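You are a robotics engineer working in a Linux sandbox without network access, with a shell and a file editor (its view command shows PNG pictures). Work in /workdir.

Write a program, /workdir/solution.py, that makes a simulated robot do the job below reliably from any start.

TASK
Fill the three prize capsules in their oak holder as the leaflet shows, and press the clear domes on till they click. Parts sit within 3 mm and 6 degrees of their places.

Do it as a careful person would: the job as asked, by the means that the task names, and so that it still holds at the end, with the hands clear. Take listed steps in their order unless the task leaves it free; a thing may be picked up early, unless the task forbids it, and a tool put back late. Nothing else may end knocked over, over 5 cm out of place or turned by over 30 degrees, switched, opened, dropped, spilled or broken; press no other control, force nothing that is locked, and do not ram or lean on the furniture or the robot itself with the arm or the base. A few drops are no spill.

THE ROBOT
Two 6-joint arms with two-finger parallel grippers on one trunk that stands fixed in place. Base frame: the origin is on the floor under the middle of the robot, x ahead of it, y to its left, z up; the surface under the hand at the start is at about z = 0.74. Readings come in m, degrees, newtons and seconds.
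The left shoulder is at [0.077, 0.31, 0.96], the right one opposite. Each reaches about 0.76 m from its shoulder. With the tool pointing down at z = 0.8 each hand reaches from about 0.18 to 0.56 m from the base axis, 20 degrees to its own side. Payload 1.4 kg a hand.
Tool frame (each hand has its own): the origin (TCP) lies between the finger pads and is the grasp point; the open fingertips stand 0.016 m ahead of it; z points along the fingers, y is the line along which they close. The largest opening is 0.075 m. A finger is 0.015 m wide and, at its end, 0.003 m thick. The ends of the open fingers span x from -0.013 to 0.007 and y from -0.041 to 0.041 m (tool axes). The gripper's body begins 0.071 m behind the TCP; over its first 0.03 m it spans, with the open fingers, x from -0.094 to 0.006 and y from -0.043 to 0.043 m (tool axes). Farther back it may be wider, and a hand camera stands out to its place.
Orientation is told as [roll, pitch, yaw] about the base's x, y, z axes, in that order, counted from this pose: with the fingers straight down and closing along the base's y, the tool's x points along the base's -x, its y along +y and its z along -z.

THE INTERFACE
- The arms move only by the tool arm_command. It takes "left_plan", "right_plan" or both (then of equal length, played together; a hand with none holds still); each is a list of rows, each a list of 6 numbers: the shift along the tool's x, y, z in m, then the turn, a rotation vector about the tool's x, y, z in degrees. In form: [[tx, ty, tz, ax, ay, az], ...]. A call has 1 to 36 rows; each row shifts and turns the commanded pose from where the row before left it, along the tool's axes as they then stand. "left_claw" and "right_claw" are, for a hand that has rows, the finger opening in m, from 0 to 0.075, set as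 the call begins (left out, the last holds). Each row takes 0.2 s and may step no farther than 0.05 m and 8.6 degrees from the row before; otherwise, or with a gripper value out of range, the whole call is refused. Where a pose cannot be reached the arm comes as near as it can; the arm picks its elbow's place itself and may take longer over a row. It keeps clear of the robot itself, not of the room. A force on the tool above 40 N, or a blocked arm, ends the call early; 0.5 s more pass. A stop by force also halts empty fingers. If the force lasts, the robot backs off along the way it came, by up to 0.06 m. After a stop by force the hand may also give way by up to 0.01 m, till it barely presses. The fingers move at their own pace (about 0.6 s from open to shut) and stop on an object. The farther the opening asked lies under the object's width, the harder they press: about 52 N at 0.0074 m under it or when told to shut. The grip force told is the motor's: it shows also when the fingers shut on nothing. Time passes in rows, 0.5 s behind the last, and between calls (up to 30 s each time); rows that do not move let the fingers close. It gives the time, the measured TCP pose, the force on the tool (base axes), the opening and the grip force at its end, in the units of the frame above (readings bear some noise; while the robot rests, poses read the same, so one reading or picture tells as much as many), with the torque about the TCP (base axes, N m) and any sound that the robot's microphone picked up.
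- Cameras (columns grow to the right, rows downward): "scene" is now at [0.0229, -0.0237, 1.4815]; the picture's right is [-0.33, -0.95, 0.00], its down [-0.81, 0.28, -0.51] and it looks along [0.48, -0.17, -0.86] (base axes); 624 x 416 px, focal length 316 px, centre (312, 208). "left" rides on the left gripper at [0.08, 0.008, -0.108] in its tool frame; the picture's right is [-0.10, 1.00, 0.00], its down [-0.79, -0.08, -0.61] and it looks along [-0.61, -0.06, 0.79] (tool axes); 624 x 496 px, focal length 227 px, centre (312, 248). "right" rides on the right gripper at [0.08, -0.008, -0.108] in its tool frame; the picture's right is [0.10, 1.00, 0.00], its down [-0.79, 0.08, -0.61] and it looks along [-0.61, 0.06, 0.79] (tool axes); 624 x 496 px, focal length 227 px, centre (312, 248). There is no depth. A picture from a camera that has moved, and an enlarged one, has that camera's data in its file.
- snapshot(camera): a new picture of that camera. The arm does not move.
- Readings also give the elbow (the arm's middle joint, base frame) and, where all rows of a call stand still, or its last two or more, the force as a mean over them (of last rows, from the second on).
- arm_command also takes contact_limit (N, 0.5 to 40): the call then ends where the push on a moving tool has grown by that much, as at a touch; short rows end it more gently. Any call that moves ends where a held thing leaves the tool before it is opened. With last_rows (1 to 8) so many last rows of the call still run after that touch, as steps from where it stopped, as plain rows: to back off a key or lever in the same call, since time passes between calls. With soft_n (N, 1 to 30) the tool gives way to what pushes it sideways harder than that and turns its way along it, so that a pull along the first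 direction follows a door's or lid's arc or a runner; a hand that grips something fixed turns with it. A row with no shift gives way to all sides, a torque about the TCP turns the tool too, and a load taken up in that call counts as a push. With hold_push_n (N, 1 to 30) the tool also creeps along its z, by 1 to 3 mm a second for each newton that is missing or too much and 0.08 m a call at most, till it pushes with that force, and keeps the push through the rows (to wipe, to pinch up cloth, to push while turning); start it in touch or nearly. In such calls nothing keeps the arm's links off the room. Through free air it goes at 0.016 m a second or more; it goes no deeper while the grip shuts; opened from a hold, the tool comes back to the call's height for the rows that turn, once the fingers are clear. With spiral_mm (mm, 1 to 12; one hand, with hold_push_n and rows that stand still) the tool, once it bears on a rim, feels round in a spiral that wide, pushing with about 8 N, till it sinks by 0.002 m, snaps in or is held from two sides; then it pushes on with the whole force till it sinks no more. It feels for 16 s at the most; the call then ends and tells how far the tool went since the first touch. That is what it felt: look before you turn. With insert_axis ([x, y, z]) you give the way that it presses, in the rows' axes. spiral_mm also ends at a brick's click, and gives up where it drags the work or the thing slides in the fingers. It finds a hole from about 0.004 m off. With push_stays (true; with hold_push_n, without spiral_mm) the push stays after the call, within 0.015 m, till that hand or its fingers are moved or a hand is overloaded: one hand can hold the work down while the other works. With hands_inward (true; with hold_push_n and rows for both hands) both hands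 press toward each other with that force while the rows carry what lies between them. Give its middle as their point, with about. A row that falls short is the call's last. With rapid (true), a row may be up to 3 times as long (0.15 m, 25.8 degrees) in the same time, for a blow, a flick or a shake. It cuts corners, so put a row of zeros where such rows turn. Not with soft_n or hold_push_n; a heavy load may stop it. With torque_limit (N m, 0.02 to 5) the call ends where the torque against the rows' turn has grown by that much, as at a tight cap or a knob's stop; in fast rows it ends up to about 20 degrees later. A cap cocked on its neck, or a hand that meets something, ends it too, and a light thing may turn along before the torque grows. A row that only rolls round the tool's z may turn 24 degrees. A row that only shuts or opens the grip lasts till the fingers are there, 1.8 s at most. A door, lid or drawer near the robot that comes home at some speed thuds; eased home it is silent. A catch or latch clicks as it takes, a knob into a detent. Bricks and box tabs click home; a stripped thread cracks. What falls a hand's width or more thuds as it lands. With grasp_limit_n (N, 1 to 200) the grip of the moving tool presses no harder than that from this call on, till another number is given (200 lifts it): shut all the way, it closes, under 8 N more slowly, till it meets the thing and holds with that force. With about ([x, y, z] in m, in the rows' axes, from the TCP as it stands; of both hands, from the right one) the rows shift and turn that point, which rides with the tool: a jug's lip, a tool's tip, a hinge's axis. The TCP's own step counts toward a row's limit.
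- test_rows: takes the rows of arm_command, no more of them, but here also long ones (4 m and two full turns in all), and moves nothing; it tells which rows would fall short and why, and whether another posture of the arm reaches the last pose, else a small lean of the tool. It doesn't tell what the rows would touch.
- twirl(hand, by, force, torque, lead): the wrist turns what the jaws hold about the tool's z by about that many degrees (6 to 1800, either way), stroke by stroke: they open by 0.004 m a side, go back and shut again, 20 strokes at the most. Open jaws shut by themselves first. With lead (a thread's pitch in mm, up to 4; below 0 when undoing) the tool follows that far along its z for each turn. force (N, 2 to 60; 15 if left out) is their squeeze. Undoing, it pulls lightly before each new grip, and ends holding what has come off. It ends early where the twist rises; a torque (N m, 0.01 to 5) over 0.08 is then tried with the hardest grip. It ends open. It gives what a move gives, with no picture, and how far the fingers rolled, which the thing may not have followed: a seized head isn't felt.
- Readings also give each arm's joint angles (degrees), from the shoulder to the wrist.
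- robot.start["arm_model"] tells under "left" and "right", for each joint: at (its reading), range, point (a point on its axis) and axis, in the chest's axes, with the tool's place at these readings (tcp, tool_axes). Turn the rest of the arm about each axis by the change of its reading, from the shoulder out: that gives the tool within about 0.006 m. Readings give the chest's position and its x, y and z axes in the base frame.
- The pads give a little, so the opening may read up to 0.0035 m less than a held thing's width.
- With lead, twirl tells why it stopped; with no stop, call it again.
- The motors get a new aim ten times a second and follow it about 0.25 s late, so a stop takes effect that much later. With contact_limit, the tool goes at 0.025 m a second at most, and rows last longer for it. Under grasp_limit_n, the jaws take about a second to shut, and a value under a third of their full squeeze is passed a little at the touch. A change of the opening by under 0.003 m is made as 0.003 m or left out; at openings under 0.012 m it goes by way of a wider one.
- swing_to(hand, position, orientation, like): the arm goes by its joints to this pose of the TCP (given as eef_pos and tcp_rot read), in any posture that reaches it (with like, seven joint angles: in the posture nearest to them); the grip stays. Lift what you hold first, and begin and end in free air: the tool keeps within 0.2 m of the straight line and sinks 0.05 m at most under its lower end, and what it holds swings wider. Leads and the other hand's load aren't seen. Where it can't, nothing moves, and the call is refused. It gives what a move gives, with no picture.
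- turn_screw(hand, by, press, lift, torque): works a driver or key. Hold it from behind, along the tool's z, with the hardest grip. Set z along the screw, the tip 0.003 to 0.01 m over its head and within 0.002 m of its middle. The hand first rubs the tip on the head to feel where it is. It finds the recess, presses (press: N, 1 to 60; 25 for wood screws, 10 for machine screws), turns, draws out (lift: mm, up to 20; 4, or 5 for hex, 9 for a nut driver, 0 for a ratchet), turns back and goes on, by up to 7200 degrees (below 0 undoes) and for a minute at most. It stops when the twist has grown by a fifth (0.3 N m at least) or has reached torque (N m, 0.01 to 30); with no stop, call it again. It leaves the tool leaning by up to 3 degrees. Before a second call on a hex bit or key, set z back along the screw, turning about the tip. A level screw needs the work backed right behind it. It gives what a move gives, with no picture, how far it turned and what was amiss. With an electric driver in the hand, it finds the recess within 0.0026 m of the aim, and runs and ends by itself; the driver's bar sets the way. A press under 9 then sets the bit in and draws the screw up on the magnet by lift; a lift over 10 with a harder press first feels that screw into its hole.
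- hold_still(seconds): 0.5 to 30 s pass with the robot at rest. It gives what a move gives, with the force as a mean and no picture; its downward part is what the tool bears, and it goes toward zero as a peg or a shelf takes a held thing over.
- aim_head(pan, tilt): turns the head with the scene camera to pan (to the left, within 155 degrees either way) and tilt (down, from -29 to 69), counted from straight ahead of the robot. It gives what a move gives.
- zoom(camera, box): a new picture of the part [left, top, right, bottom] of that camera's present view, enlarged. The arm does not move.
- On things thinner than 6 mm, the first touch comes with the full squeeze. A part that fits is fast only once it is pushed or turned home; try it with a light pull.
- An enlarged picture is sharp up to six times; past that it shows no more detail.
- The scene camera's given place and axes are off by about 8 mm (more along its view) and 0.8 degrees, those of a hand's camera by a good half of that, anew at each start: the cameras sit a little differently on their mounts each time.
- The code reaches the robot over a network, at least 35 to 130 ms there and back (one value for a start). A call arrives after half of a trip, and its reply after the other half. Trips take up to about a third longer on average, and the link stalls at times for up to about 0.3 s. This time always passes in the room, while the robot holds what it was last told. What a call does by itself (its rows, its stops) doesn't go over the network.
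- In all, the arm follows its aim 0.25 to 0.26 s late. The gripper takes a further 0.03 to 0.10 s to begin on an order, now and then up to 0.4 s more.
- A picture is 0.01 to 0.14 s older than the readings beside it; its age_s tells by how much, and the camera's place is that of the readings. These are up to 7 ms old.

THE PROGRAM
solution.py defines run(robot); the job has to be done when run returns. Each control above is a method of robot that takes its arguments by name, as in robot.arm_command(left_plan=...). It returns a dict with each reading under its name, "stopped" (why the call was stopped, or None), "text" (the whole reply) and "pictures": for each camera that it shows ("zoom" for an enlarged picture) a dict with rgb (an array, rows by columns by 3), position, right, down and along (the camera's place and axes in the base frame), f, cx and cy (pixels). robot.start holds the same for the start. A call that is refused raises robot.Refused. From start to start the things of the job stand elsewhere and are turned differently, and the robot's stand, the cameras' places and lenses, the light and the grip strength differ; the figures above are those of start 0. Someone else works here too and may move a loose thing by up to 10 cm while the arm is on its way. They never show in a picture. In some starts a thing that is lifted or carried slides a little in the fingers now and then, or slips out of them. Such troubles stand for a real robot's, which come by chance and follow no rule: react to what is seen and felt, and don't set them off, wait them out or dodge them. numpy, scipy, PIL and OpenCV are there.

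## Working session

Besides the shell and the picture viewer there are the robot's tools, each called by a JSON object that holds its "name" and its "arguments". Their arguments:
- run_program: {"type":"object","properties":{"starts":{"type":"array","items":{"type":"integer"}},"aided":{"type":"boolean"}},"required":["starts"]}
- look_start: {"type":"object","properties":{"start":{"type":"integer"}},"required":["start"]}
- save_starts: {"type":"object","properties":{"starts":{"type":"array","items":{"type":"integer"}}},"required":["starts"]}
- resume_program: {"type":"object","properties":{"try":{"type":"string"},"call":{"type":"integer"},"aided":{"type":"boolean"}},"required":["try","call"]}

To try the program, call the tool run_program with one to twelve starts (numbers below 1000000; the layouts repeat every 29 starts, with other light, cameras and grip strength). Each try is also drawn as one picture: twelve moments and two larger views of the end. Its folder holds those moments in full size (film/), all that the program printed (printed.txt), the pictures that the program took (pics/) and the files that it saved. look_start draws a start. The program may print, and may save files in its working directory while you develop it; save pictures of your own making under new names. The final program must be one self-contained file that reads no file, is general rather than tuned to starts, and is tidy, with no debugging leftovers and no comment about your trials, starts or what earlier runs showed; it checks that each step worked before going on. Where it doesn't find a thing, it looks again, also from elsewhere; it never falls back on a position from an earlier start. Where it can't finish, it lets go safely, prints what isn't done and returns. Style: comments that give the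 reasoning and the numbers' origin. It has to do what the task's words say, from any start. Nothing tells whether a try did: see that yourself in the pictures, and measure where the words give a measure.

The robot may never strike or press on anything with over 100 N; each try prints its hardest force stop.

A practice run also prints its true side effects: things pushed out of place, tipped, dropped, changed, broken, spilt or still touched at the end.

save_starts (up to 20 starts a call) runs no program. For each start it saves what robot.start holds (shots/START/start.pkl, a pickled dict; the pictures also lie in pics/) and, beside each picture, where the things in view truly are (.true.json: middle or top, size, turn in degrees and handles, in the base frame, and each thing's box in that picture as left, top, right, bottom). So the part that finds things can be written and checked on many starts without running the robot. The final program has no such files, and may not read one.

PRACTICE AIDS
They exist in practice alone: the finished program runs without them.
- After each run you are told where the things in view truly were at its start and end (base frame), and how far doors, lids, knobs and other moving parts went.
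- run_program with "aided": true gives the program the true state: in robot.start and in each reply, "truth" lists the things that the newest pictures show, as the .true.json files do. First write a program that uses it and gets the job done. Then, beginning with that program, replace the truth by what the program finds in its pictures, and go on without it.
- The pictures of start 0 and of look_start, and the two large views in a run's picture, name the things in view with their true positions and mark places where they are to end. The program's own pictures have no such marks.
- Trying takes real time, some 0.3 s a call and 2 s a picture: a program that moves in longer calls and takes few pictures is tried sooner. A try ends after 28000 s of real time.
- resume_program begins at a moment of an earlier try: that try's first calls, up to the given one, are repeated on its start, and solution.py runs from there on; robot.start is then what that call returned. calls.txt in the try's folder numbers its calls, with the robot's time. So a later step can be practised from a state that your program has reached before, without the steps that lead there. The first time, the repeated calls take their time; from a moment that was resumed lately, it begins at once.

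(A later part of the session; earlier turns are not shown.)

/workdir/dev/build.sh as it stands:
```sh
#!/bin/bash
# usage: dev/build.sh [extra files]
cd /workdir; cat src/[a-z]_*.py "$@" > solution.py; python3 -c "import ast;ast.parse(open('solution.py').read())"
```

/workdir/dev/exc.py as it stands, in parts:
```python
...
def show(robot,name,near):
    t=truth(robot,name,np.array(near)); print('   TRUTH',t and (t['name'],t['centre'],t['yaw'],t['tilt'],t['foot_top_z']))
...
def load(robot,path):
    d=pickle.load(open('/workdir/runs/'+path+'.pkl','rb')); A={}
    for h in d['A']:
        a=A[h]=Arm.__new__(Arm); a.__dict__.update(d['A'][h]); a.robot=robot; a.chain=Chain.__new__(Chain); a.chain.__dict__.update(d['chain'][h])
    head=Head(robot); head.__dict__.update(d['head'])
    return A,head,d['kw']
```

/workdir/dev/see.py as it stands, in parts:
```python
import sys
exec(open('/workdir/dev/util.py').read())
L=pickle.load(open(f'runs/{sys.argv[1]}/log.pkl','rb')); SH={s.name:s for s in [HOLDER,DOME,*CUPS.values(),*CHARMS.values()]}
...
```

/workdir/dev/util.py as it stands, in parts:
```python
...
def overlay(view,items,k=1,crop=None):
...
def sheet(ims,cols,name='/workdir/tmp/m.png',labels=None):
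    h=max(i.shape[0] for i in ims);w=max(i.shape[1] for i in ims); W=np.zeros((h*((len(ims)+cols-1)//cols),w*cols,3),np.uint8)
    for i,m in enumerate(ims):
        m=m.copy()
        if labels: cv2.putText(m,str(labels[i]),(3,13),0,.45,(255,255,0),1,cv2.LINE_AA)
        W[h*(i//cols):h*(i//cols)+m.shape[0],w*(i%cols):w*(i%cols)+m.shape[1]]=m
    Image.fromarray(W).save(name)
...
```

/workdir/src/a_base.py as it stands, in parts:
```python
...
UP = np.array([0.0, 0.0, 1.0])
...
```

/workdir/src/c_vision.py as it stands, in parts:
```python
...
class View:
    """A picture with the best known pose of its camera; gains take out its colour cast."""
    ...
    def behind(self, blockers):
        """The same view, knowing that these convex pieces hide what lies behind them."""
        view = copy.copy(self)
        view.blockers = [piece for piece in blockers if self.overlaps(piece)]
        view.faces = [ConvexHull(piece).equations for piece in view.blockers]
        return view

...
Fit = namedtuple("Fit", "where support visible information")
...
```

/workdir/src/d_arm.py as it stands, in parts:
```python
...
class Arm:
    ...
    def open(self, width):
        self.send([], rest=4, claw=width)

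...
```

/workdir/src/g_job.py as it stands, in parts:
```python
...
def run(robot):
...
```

{"name": "run_program", "arguments": {"starts": [0], "aided": true}}

```text
start 0: the program crashed; ended at 109 s after 55 calls; force stops 0; side effects: none; picture: runs/017_start0/film.png
truly, at the start (base frame, m): capsule cup middle [0.637, 0.135, 0.754], turned -1.0 degrees; puffy star charm middle [0.46, -0.048, 0.746], turned -119.0 degrees; capsule cup middle [0.448, 0.219, 0.754], turned 127.0 degrees; puffy heart charm middle [0.39, 0.09, 0.746], turned 45.0 degrees; capsule cup middle [0.554, 0.163, 0.754], turned -105.0 degrees; puffy flower charm middle [0.524, 0.231, 0.746], turned -58.0 degrees; capsule dome middle [0.516, -0.4, 0.754], turned -139.0 degrees; capsule dome middle [0.659, -0.34, 0.754], turned -102.0 degrees; capsule dome middle [0.326, -0.2, 0.754], turned -52.0 degrees; gumball bead middle [0.475, 0.445, 0.764], turned -90.0 degrees; gumball bead middle [0.475, 0.495, 0.764], turned -90.0 degrees; gumball bead middle [0.475, 0.395, 0.764], turned -90.0 degrees; bead rest middle [0.475, 0.445, 0.747], turned -90.0 degrees; dispenser tube middle [0.555, 0.345, 0.781], turned -90.0 degrees; dispenser lid middle [0.555, 0.42, 0.746], turned -90.0 degrees; catch cup middle [0.555, 0.495, 0.749], turned -90.0 degrees
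truly, at the end (base frame, m): capsule cup middle [0.637, 0.135, 0.754], turned -1.0 degrees; puffy star charm middle [0.46, -0.048, 0.746], turned -119.0 degrees; capsule cup middle [0.448, 0.219, 0.754], turned 127.0 degrees; puffy heart charm middle [0.39, 0.09, 0.746], turned 45.0 degrees; capsule cup middle [0.554, 0.163, 0.754], turned -105.0 degrees; puffy flower charm middle [0.524, 0.231, 0.746], turned -58.0 degrees; capsule dome middle [0.516, -0.4, 0.754], turned -139.0 degrees; capsule dome middle [0.659, -0.34, 0.754], turned -102.0 degrees; capsule dome middle [0.326, -0.2, 0.754], turned -52.0 degrees; puffy butterfly charm middle [0.601, -0.06, 0.746], turned -78.0 degrees; capsule leaflet middle [0.817, 0.02, 0.873], turned -90.0 degrees; dispenser tube middle [0.555, 0.345, 0.781], turned -90.0 degrees; dispenser lid middle [0.555, 0.42, 0.746], turned -90.0 degrees; gumball bead middle [0.475, 0.395, 0.764], turned -90.0 degrees; gumball bead middle [0.475, 0.445, 0.764], turned -90.0 degrees; bead rest middle [0.475, 0.445, 0.747], turned -90.0 degrees
[512.  -33.7 741.2] yaw 0.2
   [12] achieve/calibrate/calibrate holder sup 0.91 vis 0.99 off [-0.   1.9  1.2  0.2 -0.   0.1] at [512.5 -32.9 741.2] yaw 0.2
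achieve == clear_shielded   (call 47, t 83, cpu 14)
   survey -> pink(639,130) blue(555,158) green(449,214) star(462,-52) heart(392,85) flower(530,226) dome(518,-402) tube(555,340) dome(659,-341) dome(327,-205)
achieve == fit_cup pink cup   (call 51, t 93, cpu 19)
   [13] g/in_place/sight pink cup sup 0.24 vis 1.00 off [-5.3 -3.1 -0.3 -0.  -0.  -0. ] at [507.   37.1 750.7] yaw 0.1
   in_place -> False TRUTH [0.554, 0.163, 0.754] yaw -15 tilt 0 cup TRUTH [0.554, 0.163, 0.754] yaw -15 tilt 0
   survey -> pink(639,130) blue(555,158) green(449,214) star(462,-52) heart(392,85) flower(530,226) tube(557,341) dome(518,-402) dome(658,-341) dome(327,-205)
carry pink cup at [639.7 130.9 740. ] put_cup left cost 1.4 lean 28 goal [512.3  40.2] yaw -14  (call 54, t 93, cpu 22)
END calls 55 t 108.8 cpu 22
Traceback (most recent call last):
  File "solution.py", line 1735, in run
    try: _run(Spy(robot))
         ~~~~^^^^^^^^^^^^
  File "solution.py", line 1663, in run
    if not job.achieve(step, arguments):
           ~~~~~~~~~~~^^^^^^^^^^^^^^^^^
  File "solution.py", line 1713, in g
    n = STATE['calls']; r = f(*a, **k); STATE['n'] = STATE['calls'] - n
                            ~^^^^^^^^^
  File "solution.py", line 1645, in achieve
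    if step(*arguments):
       ~~~~^^^^^^^^^^^^
  File "solution.py", line 1492, in fit_cup
    if not (self.deliver(self.find(cup), seat, self.put_cup) and self.in_place(cup.seated, seat)):
            ~~~~~~~~~~~~^^^^^^^^^^^^^^^^^^^^^^^^^^^^^^^^^^^^
  File "solution.py", line 1465, in deliver
    self.carry(thing, plan, put)
    ~~~~~~~~~~^^^^^^^^^^^^^^^^^^
  File "solution.py", line 1713, in g
    n = STATE['calls']; r = f(*a, **k); STATE['n'] = STATE['calls'] - n
                            ~^^^^^^^^^
  File "solution.py", line 1407, in carry
    where = self.reach_for(thing, plan)
  File "solution.py", line 1384, in reach_for
    blockers = others.pieces()[where[2, 3] > TABLE + 5 * MM:]  # the holder hides nothing that is on it
               ~~~~~~~~~~~~~~~^^^^^^^^^^^^^^^^^^^^^^^^^^^^^^^
TypeError: slice indices must be integers or None or have an __index__ method
```

```bash
cd /workdir && sed -i 's/others.pieces()\[where\[2, 3\] > TABLE + 5 \* MM:\]/others.pieces()[int(where[2, 3] > TABLE + 5 * MM):]/' src/g_job.py && dev/build.sh dev/log.py; cat runs/017_start0/printed.txt | head -24
```

```text
achieve == face_holder   (call 0, t 0, cpu 0)
   [0] face_holder/<genexpr>/aim holder sup 0.92 vis 1.00 off [  7.5   0.2 -14.7  -0.2   0.3   0.1] at [512.5 -34.8 725.3] yaw 0.1
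achieve == calibrate   (call 6, t 9, cpu 2)
   survey -> pink(639,130) blue(555,158) green(449,214) star(462,-52) heart(391,85) flower(528,226) dome(518,-402) tube(558,341) dome(658,-341) dome(327,-205)
   [1] calibrate/calibrate/see_fingers fingertips sup 1.00 vis 0.28 off [ 3.6 -0.  -1.8  0.   0.1  0. ] at [ 3.6 -0.  -1.8] yaw 0.0
   [2] achieve/calibrate/calibrate holder sup 0.95 vis 1.00 off [  0.9 -10.7   8.   -1.7  -2.2  -1.9] at [513.3 -45.5 748. ] yaw -1.8
   [3] achieve/calibrate/calibrate holder sup 0.90 vis 1.00 off [ 1.7  2.1  0.   0.3 -0.1  0.4] at [514.2 -32.6 740. ] yaw 0.5
   [4] achieve/calibrate/calibrate holder sup 0.93 vis 0.99 off [-0.  -1.4  0.4 -0.2  0.3 -0.2] at [512.4 -36.2 740.4] yaw -0.1
   [5] achieve/calibrate/calibrate holder sup 0.91 vis 0.98 off [-0.3  0.5  0.2  0.3 -0.1 -0. ] at [512.2 -34.3 740.2] yaw 0.1
   [6] achieve/calibrate/calibrate holder sup 0.91 vis 0.98 off [ 0.3 -0.8  0.4  0.   0.   0.1] at [512.8 -35.5 740.4] yaw 0.2
achieve == calibrate   (call 26, t 42, cpu 8)
   survey -> pink(639,130) blue(555,158) green(449,214) star(462,-52) heart(392,85) flower(530,226) tube(558,341) dome(518,-402) dome(658,-341) dome(327,-205)
   [7] calibrate/calibrate/see_fingers fingertips sup 0.96 vis 0.14 off [ 0.8  1.4 -8.2 -0.3 -0.   0.4] at [ 0.8  1.4 -8.2] yaw 0.4
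   [8] achieve/calibrate/calibrate holder sup 0.95 vis 1.00 off [-3.8 15.8  1.1  2.6  0.5 -1. ] at [508.6 -18.9 741.1] yaw -0.9
   [9] achieve/calibrate/calibrate holder sup 0.93 vis 0.99 off [ 2.3 -0.1 -0.7  0.1 -0.1  0. ] at [514.8 -34.9 739.3] yaw 0.1
   [10] achieve/calibrate/calibrate holder sup 0.97 vis 1.00 off [-0.9 -3.2 -1.  -0.   0.6 -0.1] at [511.6 -38.  739. ] yaw 0.0
   [11] achieve/calibrate/calibrate holder sup 0.91 vis 0.99 off [-0.5  1.   1.2  0.1 -0.2  0.1] at [512.  -33.7 741.2] yaw 0.2
   [12] achieve/calibrate/calibrate holder sup 0.91 vis 0.99 off [-0.   1.9  1.2  0.2 -0.   0.1] at [512.5 -32.9 741.2] yaw 0.2
achieve == clear_shielded   (call 47, t 83, cpu 14)
   survey -> pink(639,130) blue(555,158) green(449,214) star(462,-52) heart(392,85) flower(530,226) dome(518,-402) tube(555,340) dome(659,-341) dome(327,-205)
achieve == fit_cup pink cup   (call 51, t 93, cpu 19)
   [13] g/in_place/sight pink cup sup 0.24 vis 1.00 off [-5.3 -3.1 -0.3 -0.  -0.  -0. ] at [507.   37.1 750.7] yaw 0.1
   in_place -> False TRUTH [0.554, 0.163, 0.754] yaw -15 tilt 0 cup TRUTH [0.554, 0.163, 0.754] yaw -15 tilt 0
   survey -> pink(639,130) blue(555,158) green(449,214) star(462,-52) heart(392,85) flower(530,226) tube(557,341) dome(518,-402) dome(658,-341) dome(327,-205)
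```

{"name": "run_program", "arguments": {"starts": [0], "aided": true}}

```text
start 0: the program ran to its end; ended at 382 s after 245 calls; force stops 0; side effects: none; picture: runs/018_start0/film.png
truly, at the start (base frame, m): capsule cup middle [0.637, 0.135, 0.754], turned -1.0 degrees; puffy star charm middle [0.46, -0.048, 0.746], turned -119.0 degrees; capsule cup middle [0.448, 0.219, 0.754], turned 127.0 degrees; puffy heart charm middle [0.39, 0.09, 0.746], turned 45.0 degrees; capsule cup middle [0.554, 0.163, 0.754], turned -105.0 degrees; puffy flower charm middle [0.524, 0.231, 0.746], turned -58.0 degrees; capsule dome middle [0.516, -0.4, 0.754], turned -139.0 degrees; capsule dome middle [0.659, -0.34, 0.754], turned -102.0 degrees; capsule dome middle [0.326, -0.2, 0.754], turned -52.0 degrees; gumball bead middle [0.475, 0.445, 0.764], turned -90.0 degrees; gumball bead middle [0.475, 0.495, 0.764], turned -90.0 degrees; gumball bead middle [0.475, 0.395, 0.764], turned -90.0 degrees; bead rest middle [0.475, 0.445, 0.747], turned -90.0 degrees; dispenser tube middle [0.555, 0.345, 0.781], turned -90.0 degrees; dispenser lid middle [0.555, 0.42, 0.746], turned -90.0 degrees; catch cup middle [0.555, 0.495, 0.749], turned -90.0 degrees
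truly, at the end (base frame, m): capsule cup middle [0.51, 0.044, 0.765], turned -15.0 degrees; puffy star charm middle [0.46, -0.048, 0.746], turned -119.0 degrees; capsule cup middle [0.509, -0.03, 0.765], turned 102.0 degrees; puffy heart charm middle [0.39, 0.09, 0.746], turned 45.0 degrees; capsule cup middle [0.51, -0.106, 0.765], turned -166.0 degrees; puffy flower charm middle [0.524, 0.231, 0.746], turned -58.0 degrees; capsule dome middle [0.516, -0.4, 0.754], turned -139.0 degrees; capsule dome middle [0.659, -0.34, 0.754], turned -102.0 degrees; capsule dome middle [0.326, -0.2, 0.754], turned -52.0 degrees; gumball bead middle [0.475, 0.495, 0.764], turned -90.0 degrees; gumball bead middle [0.475, 0.445, 0.764], turned -90.0 degrees; bead rest middle [0.475, 0.445, 0.747], turned -90.0 degrees; gumball bead middle [0.475, 0.395, 0.764], turned -90.0 degrees; catch cup middle [0.555, 0.495, 0.749], turned -90.0 degrees; dispenser lid middle [0.555, 0.42, 0.746], turned -90.0 degrees; dispenser tube middle [0.555, 0.345, 0.781], turned -90.0 degrees
225) tube(557,341) dome(517,-403) dome(659,-342) dome(329,-204)
   [45] find/g/close_up star sup 0.92 vis 1.00 off [ -0.9   0.3   0.   -0.    0.1 -28.8] at [461.4 -51.8 740. ] yaw 43.2
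   loop [-3. -3. -2. -5. 23.]
   close_up -> yaw -28.8 TRUTH [0.46, -0.048, 0.746] yaw -29 tilt 0
Trying again: no hand gets at the star
   [46] fit_charm/g/charm_in_cup star sup 0.65 vis 0.58 off [ 3.5  3.6  0.  -0.   0.  27.3] at [516.   43.7 754. ] yaw 27.3
   charm_in_cup -> none
   survey -> star(462,-51) heart(392,85) flower(530,225) tube(557,341) dome(517,-403) dome(659,-342) dome(329,-204)
   [47] find/g/close_up star sup 0.93 vis 1.00 off [ -0.8   0.2   0.    0.    0.1 -28.8] at [461.4 -51.8 740. ] yaw 43.2
   loop [-3. -4. -1. -5. 23.]
   close_up -> yaw -28.8 TRUTH [0.46, -0.048, 0.746] yaw -29 tilt 0
Trying again: no hand gets at the star
   [48] fit_charm/g/charm_in_cup star sup 0.55 vis 0.62 off [ 3.7  4.   0.   0.   0.  24.9] at [516.2  44.1 754. ] yaw 24.9
   charm_in_cup -> none
   survey -> star(462,-52) heart(392,85) flower(530,225) tube(557,341) dome(517,-403) dome(659,-342) dome(329,-204)
   [49] find/g/close_up star sup 0.92 vis 1.00 off [ -0.9   0.3   0.   -0.    0.  -28.7] at [461.4 -51.8 740. ] yaw 43.3
   loop [-3. -4. -2. -5. 21.]
   close_up -> yaw -28.7 TRUTH [0.46, -0.048, 0.746] yaw -29 tilt 0
Trying again: no hand gets at the star
   [50] fit_charm/g/charm_in_cup star sup 0.71 vis 0.60 off [ 3.4  3.5  0.   0.   0.  27.4] at [515.9  43.6 754. ] yaw 27.4
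   charm_in_cup -> none
   survey -> star(462,-52) heart(392,85) flower(530,225) tube(557,341) dome(517,-403) dome(659,-342) dome(329,-204)
   [51] find/g/close_up star sup 0.92 vis 1.00 off [ -1.1   0.4   0.   -0.    0.  -28.8] at [461.4 -51.8 740. ] yaw 43.2
   loop [-3. -4. -2. -5. 19.]
   close_up -> yaw -28.8 TRUTH [0.46, -0.048, 0.746] yaw -29 tilt 0
Trying again: no hand gets at the star
   [52] fit_charm/g/charm_in_cup star sup 0.68 vis 0.58 off [ 3.5  3.6  0.   0.  -0.  27.3] at [516.   43.8 754. ] yaw 27.3
   charm_in_cup -> none
   survey -> star(462,-51) heart(392,85) flower(530,225) tube(557,341) dome(517,-403) dome(659,-342) dome(328,-204)
   [53] find/g/close_up star sup 0.89 vis 1.00 off [ -1.2   0.    0.   -0.    0.  -28.6] at [461.4 -51.8 740. ] yaw 43.4
   loop [-2. -4. -1. -5. 28.]
   close_up -> yaw -28.6 TRUTH [0.46, -0.048, 0.746] yaw -29 tilt 0
Trying again: no hand gets at the star
Not done: the star in the pink cup, and what comes after it.
END calls 245 t 358.0 cpu 62
```

```bash
cd /workdir && sed -n '21,110p' runs/018_start0/printed.txt | cut -c1-190
```

```text
achieve == fit_cup pink cup   (call 51, t 92, cpu 18)
   [13] g/in_place/sight pink cup sup 0.24 vis 1.00 off [-5.2 -3.  -0.3 -0.1 -0.  -0. ] at [507.3  37.1 750.7] yaw 0.1
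   in_place -> False TRUTH [0.554, 0.163, 0.754] yaw -15 tilt 0 cup TRUTH [0.554, 0.163, 0.754] yaw -15 tilt 0
   survey -> pink(640,130) blue(555,158) green(449,214) star(462,-52) heart(392,85) flower(529,225) tube(557,341) dome(517,-403) dome(659,-342) dome(329,-204)
carry pink cup at [640.6 130.9 740. ] put_cup left cost 1.4 lean 28 goal [512.5  40.1] yaw -14  (call 54, t 92, cpu 21)
   [14] carry/reach_for/sight pink cup sup 0.57 vis 1.00 off [ 2.3  0.4 -1.1  0.7 -0.1 -0. ] at [642.9 131.3 738.9] yaw -0.0
   settle -> True n 1 miss [ 0.9  0.3  1.7  0.  -0.1  0.1] F [-1.7, 0.4, 0.0]
   settle -> True n 0 miss [ 0.6 -0.2 -0.3 -0.  -0.3 -0. ] F [-0.6, -0.2, -0.5]
   close -> width 42.1
   [15] bring/held/in_hand pink cup sup 0.73 vis 0.88 off [-0.8  0.   1.5  0.3 -0.5  0. ] at [-0.8  0.   1.5] yaw 16.3
   [16] carry/put_cup/see_holder holder sup 0.81 vis 0.93 off [-0.1 -1.   0.3 -0.1 -0.1 -0.2] at [512.5 -35.8 740.3] yaw -0.1
   settle -> True n 2 miss [ 0.2  0.2  0.2 -0.1  0.2  0.1] F [0.4, 0.5, 0.0]
   settle -> True n 1 miss [-0.3 -0.1  0.6 -0.2 -0.1 -0. ] F [0.8, -0.5, 0.5]
   [17] g/in_place/sight pink cup sup 0.91 vis 1.00 off [ 0.  -0.7 -0.3 -0.   0.1 -0. ] at [512.6  39.5 750.7] yaw 0.1
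   in_place -> True TRUTH [0.51, 0.044, 0.765] yaw 75 tilt 0 cup TRUTH [0.51, 0.044, 0.765] yaw 75 tilt 0
achieve == fit_cup green cup   (call 76, t 142, cpu 22)
   [18] g/in_place/sight green cup sup 0.21 vis 1.00 off [-5.   1.2  0.3  0.   0.   0. ] at [507.6 -33.7 751.3] yaw 0.1
   in_place -> False TRUTH [0.51, 0.044, 0.765] yaw 75 tilt 0 cup TRUTH [0.51, 0.044, 0.765] yaw 75 tilt 0
   survey -> blue(555,158) green(450,215) star(462,-51) heart(392,85) flower(530,225) tube(557,341) dome(517,-403) dome(659,-342) dome(329,-204)
carry green cup at [450.4 215.6 740. ] put_cup left cost 0.8 lean 20 goal [512.6 -34.9] yaw -24  (call 79, t 142, cpu 25)
   [19] carry/reach_for/sight green cup sup 0.85 vis 1.00 off [-2.  -0.3  0.2  0.3 -0.2 -0. ] at [448.4 215.3 740.2] yaw -0.0
   settle -> True n 0 miss [0.4 0.3 0.9 0.2 0.2 0.1] F [-0.3, 0.3, 0.9]
   settle -> True n 0 miss [ 1.2  0.3  0.2 -0.1 -0.1 -0.2] F [1.0, -0.9, 0.2]
   close -> width 42.3
   [20] bring/held/in_hand green cup sup 0.67 vis 0.86 off [ 1.8  0.   1.5  0.3 -0.2 -0. ] at [1.8 0.  1.5] yaw 12.2
   [21] carry/put_cup/see_holder holder sup 0.89 vis 0.65 off [ 0.  -0.5  0.2 -0.2  0.2 -0.1] at [512.6 -35.3 740.2] yaw -0.0
   settle -> True n 4 miss [ 0.6 -0.2  0.8 -0.  -0.2 -0.1] F [0.4, 0.3, 0.0]
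   settle -> False n 4 miss [-3.   2.6 -7.4 -0.1 -0.4  0.1] F [-1.6, 1.0, 1.9]
   [22] put_cup/held/in_hand green cup sup 0.71 vis 0.86 off [ 0.3 -0.  -0.2  0.  -0.1 -0. ] at [ 0.3 -0.  -0.2] yaw 12.2
   [23] carry/put_cup/see_holder holder sup 0.80 vis 0.61 off [-0.3  1.6  1.3  0.4  1.1  0.3] at [512.3 -33.2 741.3] yaw 0.4
   settle -> True n 2 miss [ 0.4 -0.3  0.6 -0.2  0.2 -0.1] F [-0.7, -0.1, 0.0]
   settle -> True n 3 miss [-0.9  0.9  1.1  0.1  0.1  0. ] F [0.0, 0.0, -1.7]
   [24] g/in_place/sight green cup sup 0.90 vis 1.00 off [-0.6  0.3 -0.1  0.1  0.2  0. ] at [512.  -34.6 750.9] yaw 0.1
   in_place -> True TRUTH [0.509, -0.03, 0.765] yaw 192 tilt 0 cup TRUTH [0.509, -0.03, 0.765] yaw 192 tilt 0
achieve == fit_cup blue cup   (call 120, t 209, cpu 27)
   [25] g/in_place/sight blue cup sup 0.21 vis 1.00 off [-5.2 -0.   0.3 -0.1 -0.   0. ] at [ 507.4 -109.9  751.3] yaw 0.1
   in_place -> False TRUTH [0.509, -0.03, 0.765] yaw 192 tilt 0 cup TRUTH [0.509, -0.03, 0.765] yaw 192 tilt 0
   survey -> blue(555,158) star(462,-52) heart(392,85) flower(530,225) tube(557,341) dome(517,-403) dome(658,-343) dome(328,-204)
carry blue cup at [556. 158. 740.] put_cup left cost 1.9 lean 32 goal [ 512.7 -109.9] yaw -26  (call 123, t 209, cpu 30)
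   [26] carry/reach_for/sight blue cup sup 0.79 vis 1.00 off [-0.1  1.2 -0.7  0.1 -0.5 -0. ] at [555.8 159.2 739.3] yaw -0.0
   settle -> True n 1 miss [-1.1  0.7  1.1  0.   0.3 -0.2] F [0.3, 0.1, -0.1]
   settle -> True n 1 miss [ 0.4 -0.  -0.4  0.1  0.   0.2] F [0.8, 0.8, -0.7]
   close -> width 43.0
   [27] bring/held/in_hand blue cup sup 0.60 vis 0.87 off [ 0.3 -0.   1.3  0.1  1.8  0. ] at [ 0.3 -0.   1.3] yaw 16.0
   [28] carry/put_cup/see_holder holder sup 0.87 vis 0.32 off [-1.7 -3.3  1.2 -0.1  0.8  0.1] at [510.9 -38.1 741.2] yaw 0.1
   settle -> True n 4 miss [ 0.3  0.5 -0.7  0.2 -0.1  0. ] F [-0.9, -0.4, 0.5]
   settle -> False n 4 miss [-3.   4.4 -6.9 -0.3 -0.3  0.1] F [-1.5, 1.6, 1.2]
   [29] put_cup/held/in_hand blue cup sup 0.73 vis 0.87 off [ 1.2  0.1 -0.4  0.3 -2.  -0. ] at [ 1.2  0.1 -0.4] yaw 16.0
   [30] carry/put_cup/see_holder holder sup 0.79 vis 0.36 off [-1.2  5.7  2.1 -0.1  0.8 -0. ] at [511.4 -29.1 742.1] yaw 0.0
   settle -> True n 3 miss [-0.1 -0.4 -1.9  0.1  0.1  0.1] F [-0.1, 0.2, -0.3]
   settle -> False n 4 miss [-3.5  3.4 -4.7 -0.4 -0.5 -0. ] F [-0.8, 0.6, 0.7]
   [31] put_cup/held/in_hand blue cup sup 0.79 vis 0.88 off [-0.1 -0.1  0.  -0.1  0.1  0. ] at [-0.1 -0.1  0. ] yaw 16.0
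   [32] carry/put_cup/see_holder holder sup 0.71 vis 0.33 off [-1.6  2.6  3.5  0.   0.4 -0. ] at [511.  -32.2 743.5] yaw 0.0
   settle -> True n 2 miss [ 0.5 -0.4  0.3 -0.  -0.1  0. ] F [0.8, -0.8, 0.6]
   settle -> False n 7 miss [-2.4  2.8 -2.3 -0.7 -0.7  0.1] F [-1.4, 1.2, 0.8]
   [33] put_cup/held/in_hand blue cup sup 0.75 vis 0.87 off [-0.8  0.   0.   0.1  2.9  0. ] at [-0.8  0.   0. ] yaw 16.0
   [34] bring/held/in_hand blue cup sup 0.75 vis 0.87 off [ 0.7 -0.   0.9  0.2  2.9  0. ] at [ 0.7 -0.   0.9] yaw 16.0
   settle -> True n 1 miss [ 0.4 -0.2 -0.6  0.2  0.2  0.1] F [-0.2, -1.1, -0.4]
   settle -> True n 0 miss [ 0.6 -0.8  0.3 -0.2 -0.1  0.1] F [-0.6, 0.5, -0.2]
Trying again: the blue cup doesn't go into its hole
   [35] g/in_place/sight blue cup sup 0.20 vis 1.00 off [-5.5 -0.7 -0.  -0.  -0.  -0. ] at [ 507.1 -110.6  751. ] yaw 0.1
   in_place -> False TRUTH [0.509, -0.03, 0.765] yaw 192 tilt 0 cup TRUTH [0.509, -0.03, 0.765] yaw 192 tilt 0
   survey -> blue(315,-23) star(462,-52) heart(392,85) flower(529,225) tube(557,341) dome(517,-403) dome(659,-342) dome(329,-204)
carry blue cup at [315.9 -23.5 740. ] put_cup right cost 0.7 lean 20 goal [ 512.7 -109.9] yaw -24  (call 195, t 314, cpu 37)
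   [36] carry/reach_for/sight blue cup sup 0.76 vis 1.00 off [0.6 2.1 0.5 0.5 0.  0. ] at [316.4 -21.4 740.5] yaw 0.0
   settle -> True n 1 miss [ 1.2  0.4  1.7  0.4 -0.3 -0.2] F [-0.5, -0.1, 0.8]
   settle -> True n 1 miss [-0.2 -0.2  0.3 -0.1  0.1 -0.1] F [-0.4, 0.8, 1.1]
   close -> width 42.6
   [37] bring/held/in_hand blue cup sup 0.61 vis 0.87 off [ 0.6  0.2 -0.3  0.2  0.  -0. ] at [ 0.6  0.2 -0.3] yaw -47.2
   [38] carry/put_cup/see_holder holder sup 0.76 vis 0.72 off [ 1.2 -0.7 -0.6  0.3 -0.3  0.1] at [513.8 -35.6 739.4] yaw 0.2
   settle -> True n 1 miss [ 0.6  0.1  0.3  0.2 -0.4  0.1] F [-0.8, -0.1, 0.4]
   settle -> True n 1 miss [-0.3 -0.2  0.1 -0.2 -0.1  0.1] F [-0.7, -1.0, 3.0]
   [39] g/in_place/sight blue cup sup 0.91 vis 1.00 off [ 0.1 -0.6 -0.3  0.2  0.1  0. ] at [ 512.8 -110.5  750.7] yaw 0.1
   in_place -> True TRUTH [0.51, -0.106, 0.765] yaw -76 tilt 0 cup TRUTH [0.51, -0.106, 0.765] yaw -76 tilt 0
achieve == fit_charm star   (call 217, t 358, cpu 38)
   [40] fit_charm/g/charm_in_cup star sup 0.61 vis 0.58 off [  3.    2.3   0.    0.    0.1 -37.8] at [515.5  42.5 754. ] yaw -37.8
   charm_in_cup -> none
   survey -> star(462,-52) heart(392,85) flower(529,225) tube(557,341) dome(517,-403) dome(659,-342) dome(329,-204)
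   [41] find/g/close_up star sup 0.92 vis 1.00 off [ -0.9   0.2   0.   -0.    0.1 -28.8] at [461.4 -51.8 740. ] yaw 43.2
   loop [-3. -3. -2. -5. 22.]
   close_up -> yaw -28.8 TRUTH [0.46, -0.048, 0.746] yaw -29 tilt 0
Trying again: no hand gets at the star
   [42] fit_charm/g/charm_in_cup star sup 0.58 vis 0.57 off [  2.7   2.7  -0.   -0.1   0.  -35.7] at [515.2  42.9 754. ] yaw -35.7
   charm_in_cup -> none
   survey -> star(462,-52) heart(392,85) flower(529,225) tube(557,341) dome(518,-402) dome(659,-342) dome(328,-204)
   [43] find/g/close_up star sup 0.91 vis 1.00 off [ -1.    0.3   0.   -0.    0.  -28.7] at [461.4 -51.8 740. ] yaw 43.3
   loop [-3. -5. -1. -5. 21.]
   close_up -> yaw -28.7 TRUTH [0.46, -0.048, 0.746] yaw -29 tilt 0
Trying again: no hand gets at the star
   [44] fit_charm/g/charm_in_cup star sup 0.60 vis 0.56 off [ 3.   3.6 -0.   0.  -0.  27.7] at [515.5  43.7 754. ] yaw 27.7
```

```bash
cd /workdir && cat >> dev/util.py <<'E'

def load_log(run):
    return pickle.load(open(f'/workdir/runs/{run}/log.pkl','rb'))
def entry(e):
    pic=dict(e['pic']); pic['rgb']=cv2.imdecode(pic['rgb'],1)
    v=View(pic,e['camera'],e['gains']).behind(e['blockers'])
    return v,(eval(e['shape']) if e['shape']!='fingertips' else None),Fit(*e['fit'])
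E
cat > dev/show.py <<'E'
# usage: show.py run idx... [-c cols] [-k scale] [-r (raw too)]
exec(open('/workdir/dev/util.py').read())
a=sys.argv[1:]; opt=lambda f,d:(type(d)(a.pop(a.index(f)+1)),a.remove(f))[0] if f in a else d
cols=opt('-c',3);k=opt('-k',0.8);raw=opt('-r',0); crop=opt('-p',0)
ims=[];lab=[];cache={}
for x in a:
    if '_' in x: run=x; L=load_log(run); continue
    e=L[int(x)]; v,sh,f=entry(e); cr=(f.where[:3,3]+UP*sh.height/2,crop) if crop else None
    if raw: ims.append(overlay(v,[],k,cr)); lab.append('')
    ims.append(overlay(v,[(sh,f.where)],k,cr)); lab.append(f"{run[:3]} {x} {e['who'].split('/')[-2:]} {f.support:.2f}")
sheet(ims,cols,labels=lab)
E
python3 dev/show.py 018_start0 14 19 20 27 28 30
```

```text
(no output)
```

View /workdir/tmp/m.png

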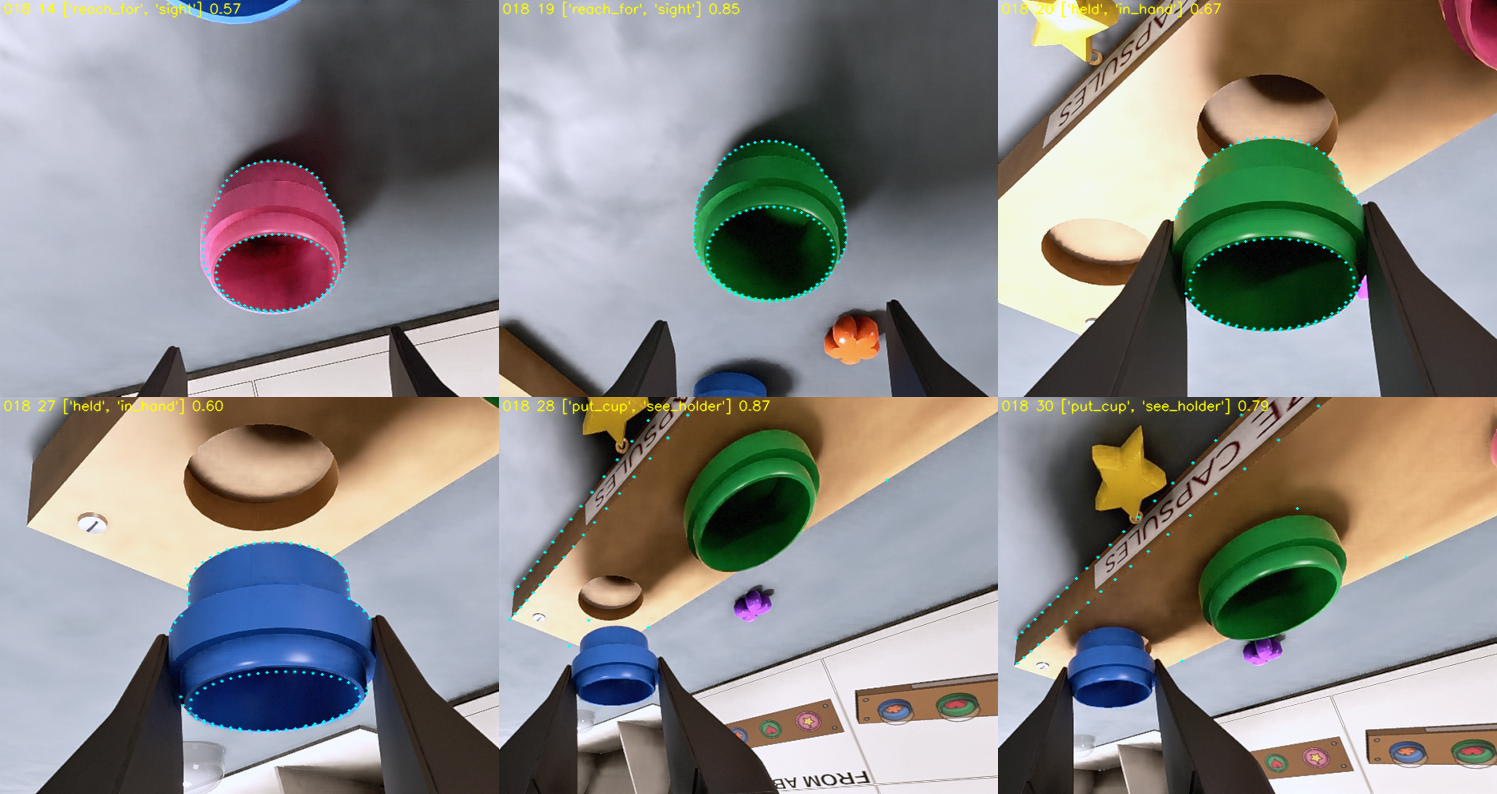

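```bash
cd /workdir && python3 dev/show.py 018_start0 27 15 37 14 -k 2.2 -p 760 -c 2
```

```text
(no output)
```

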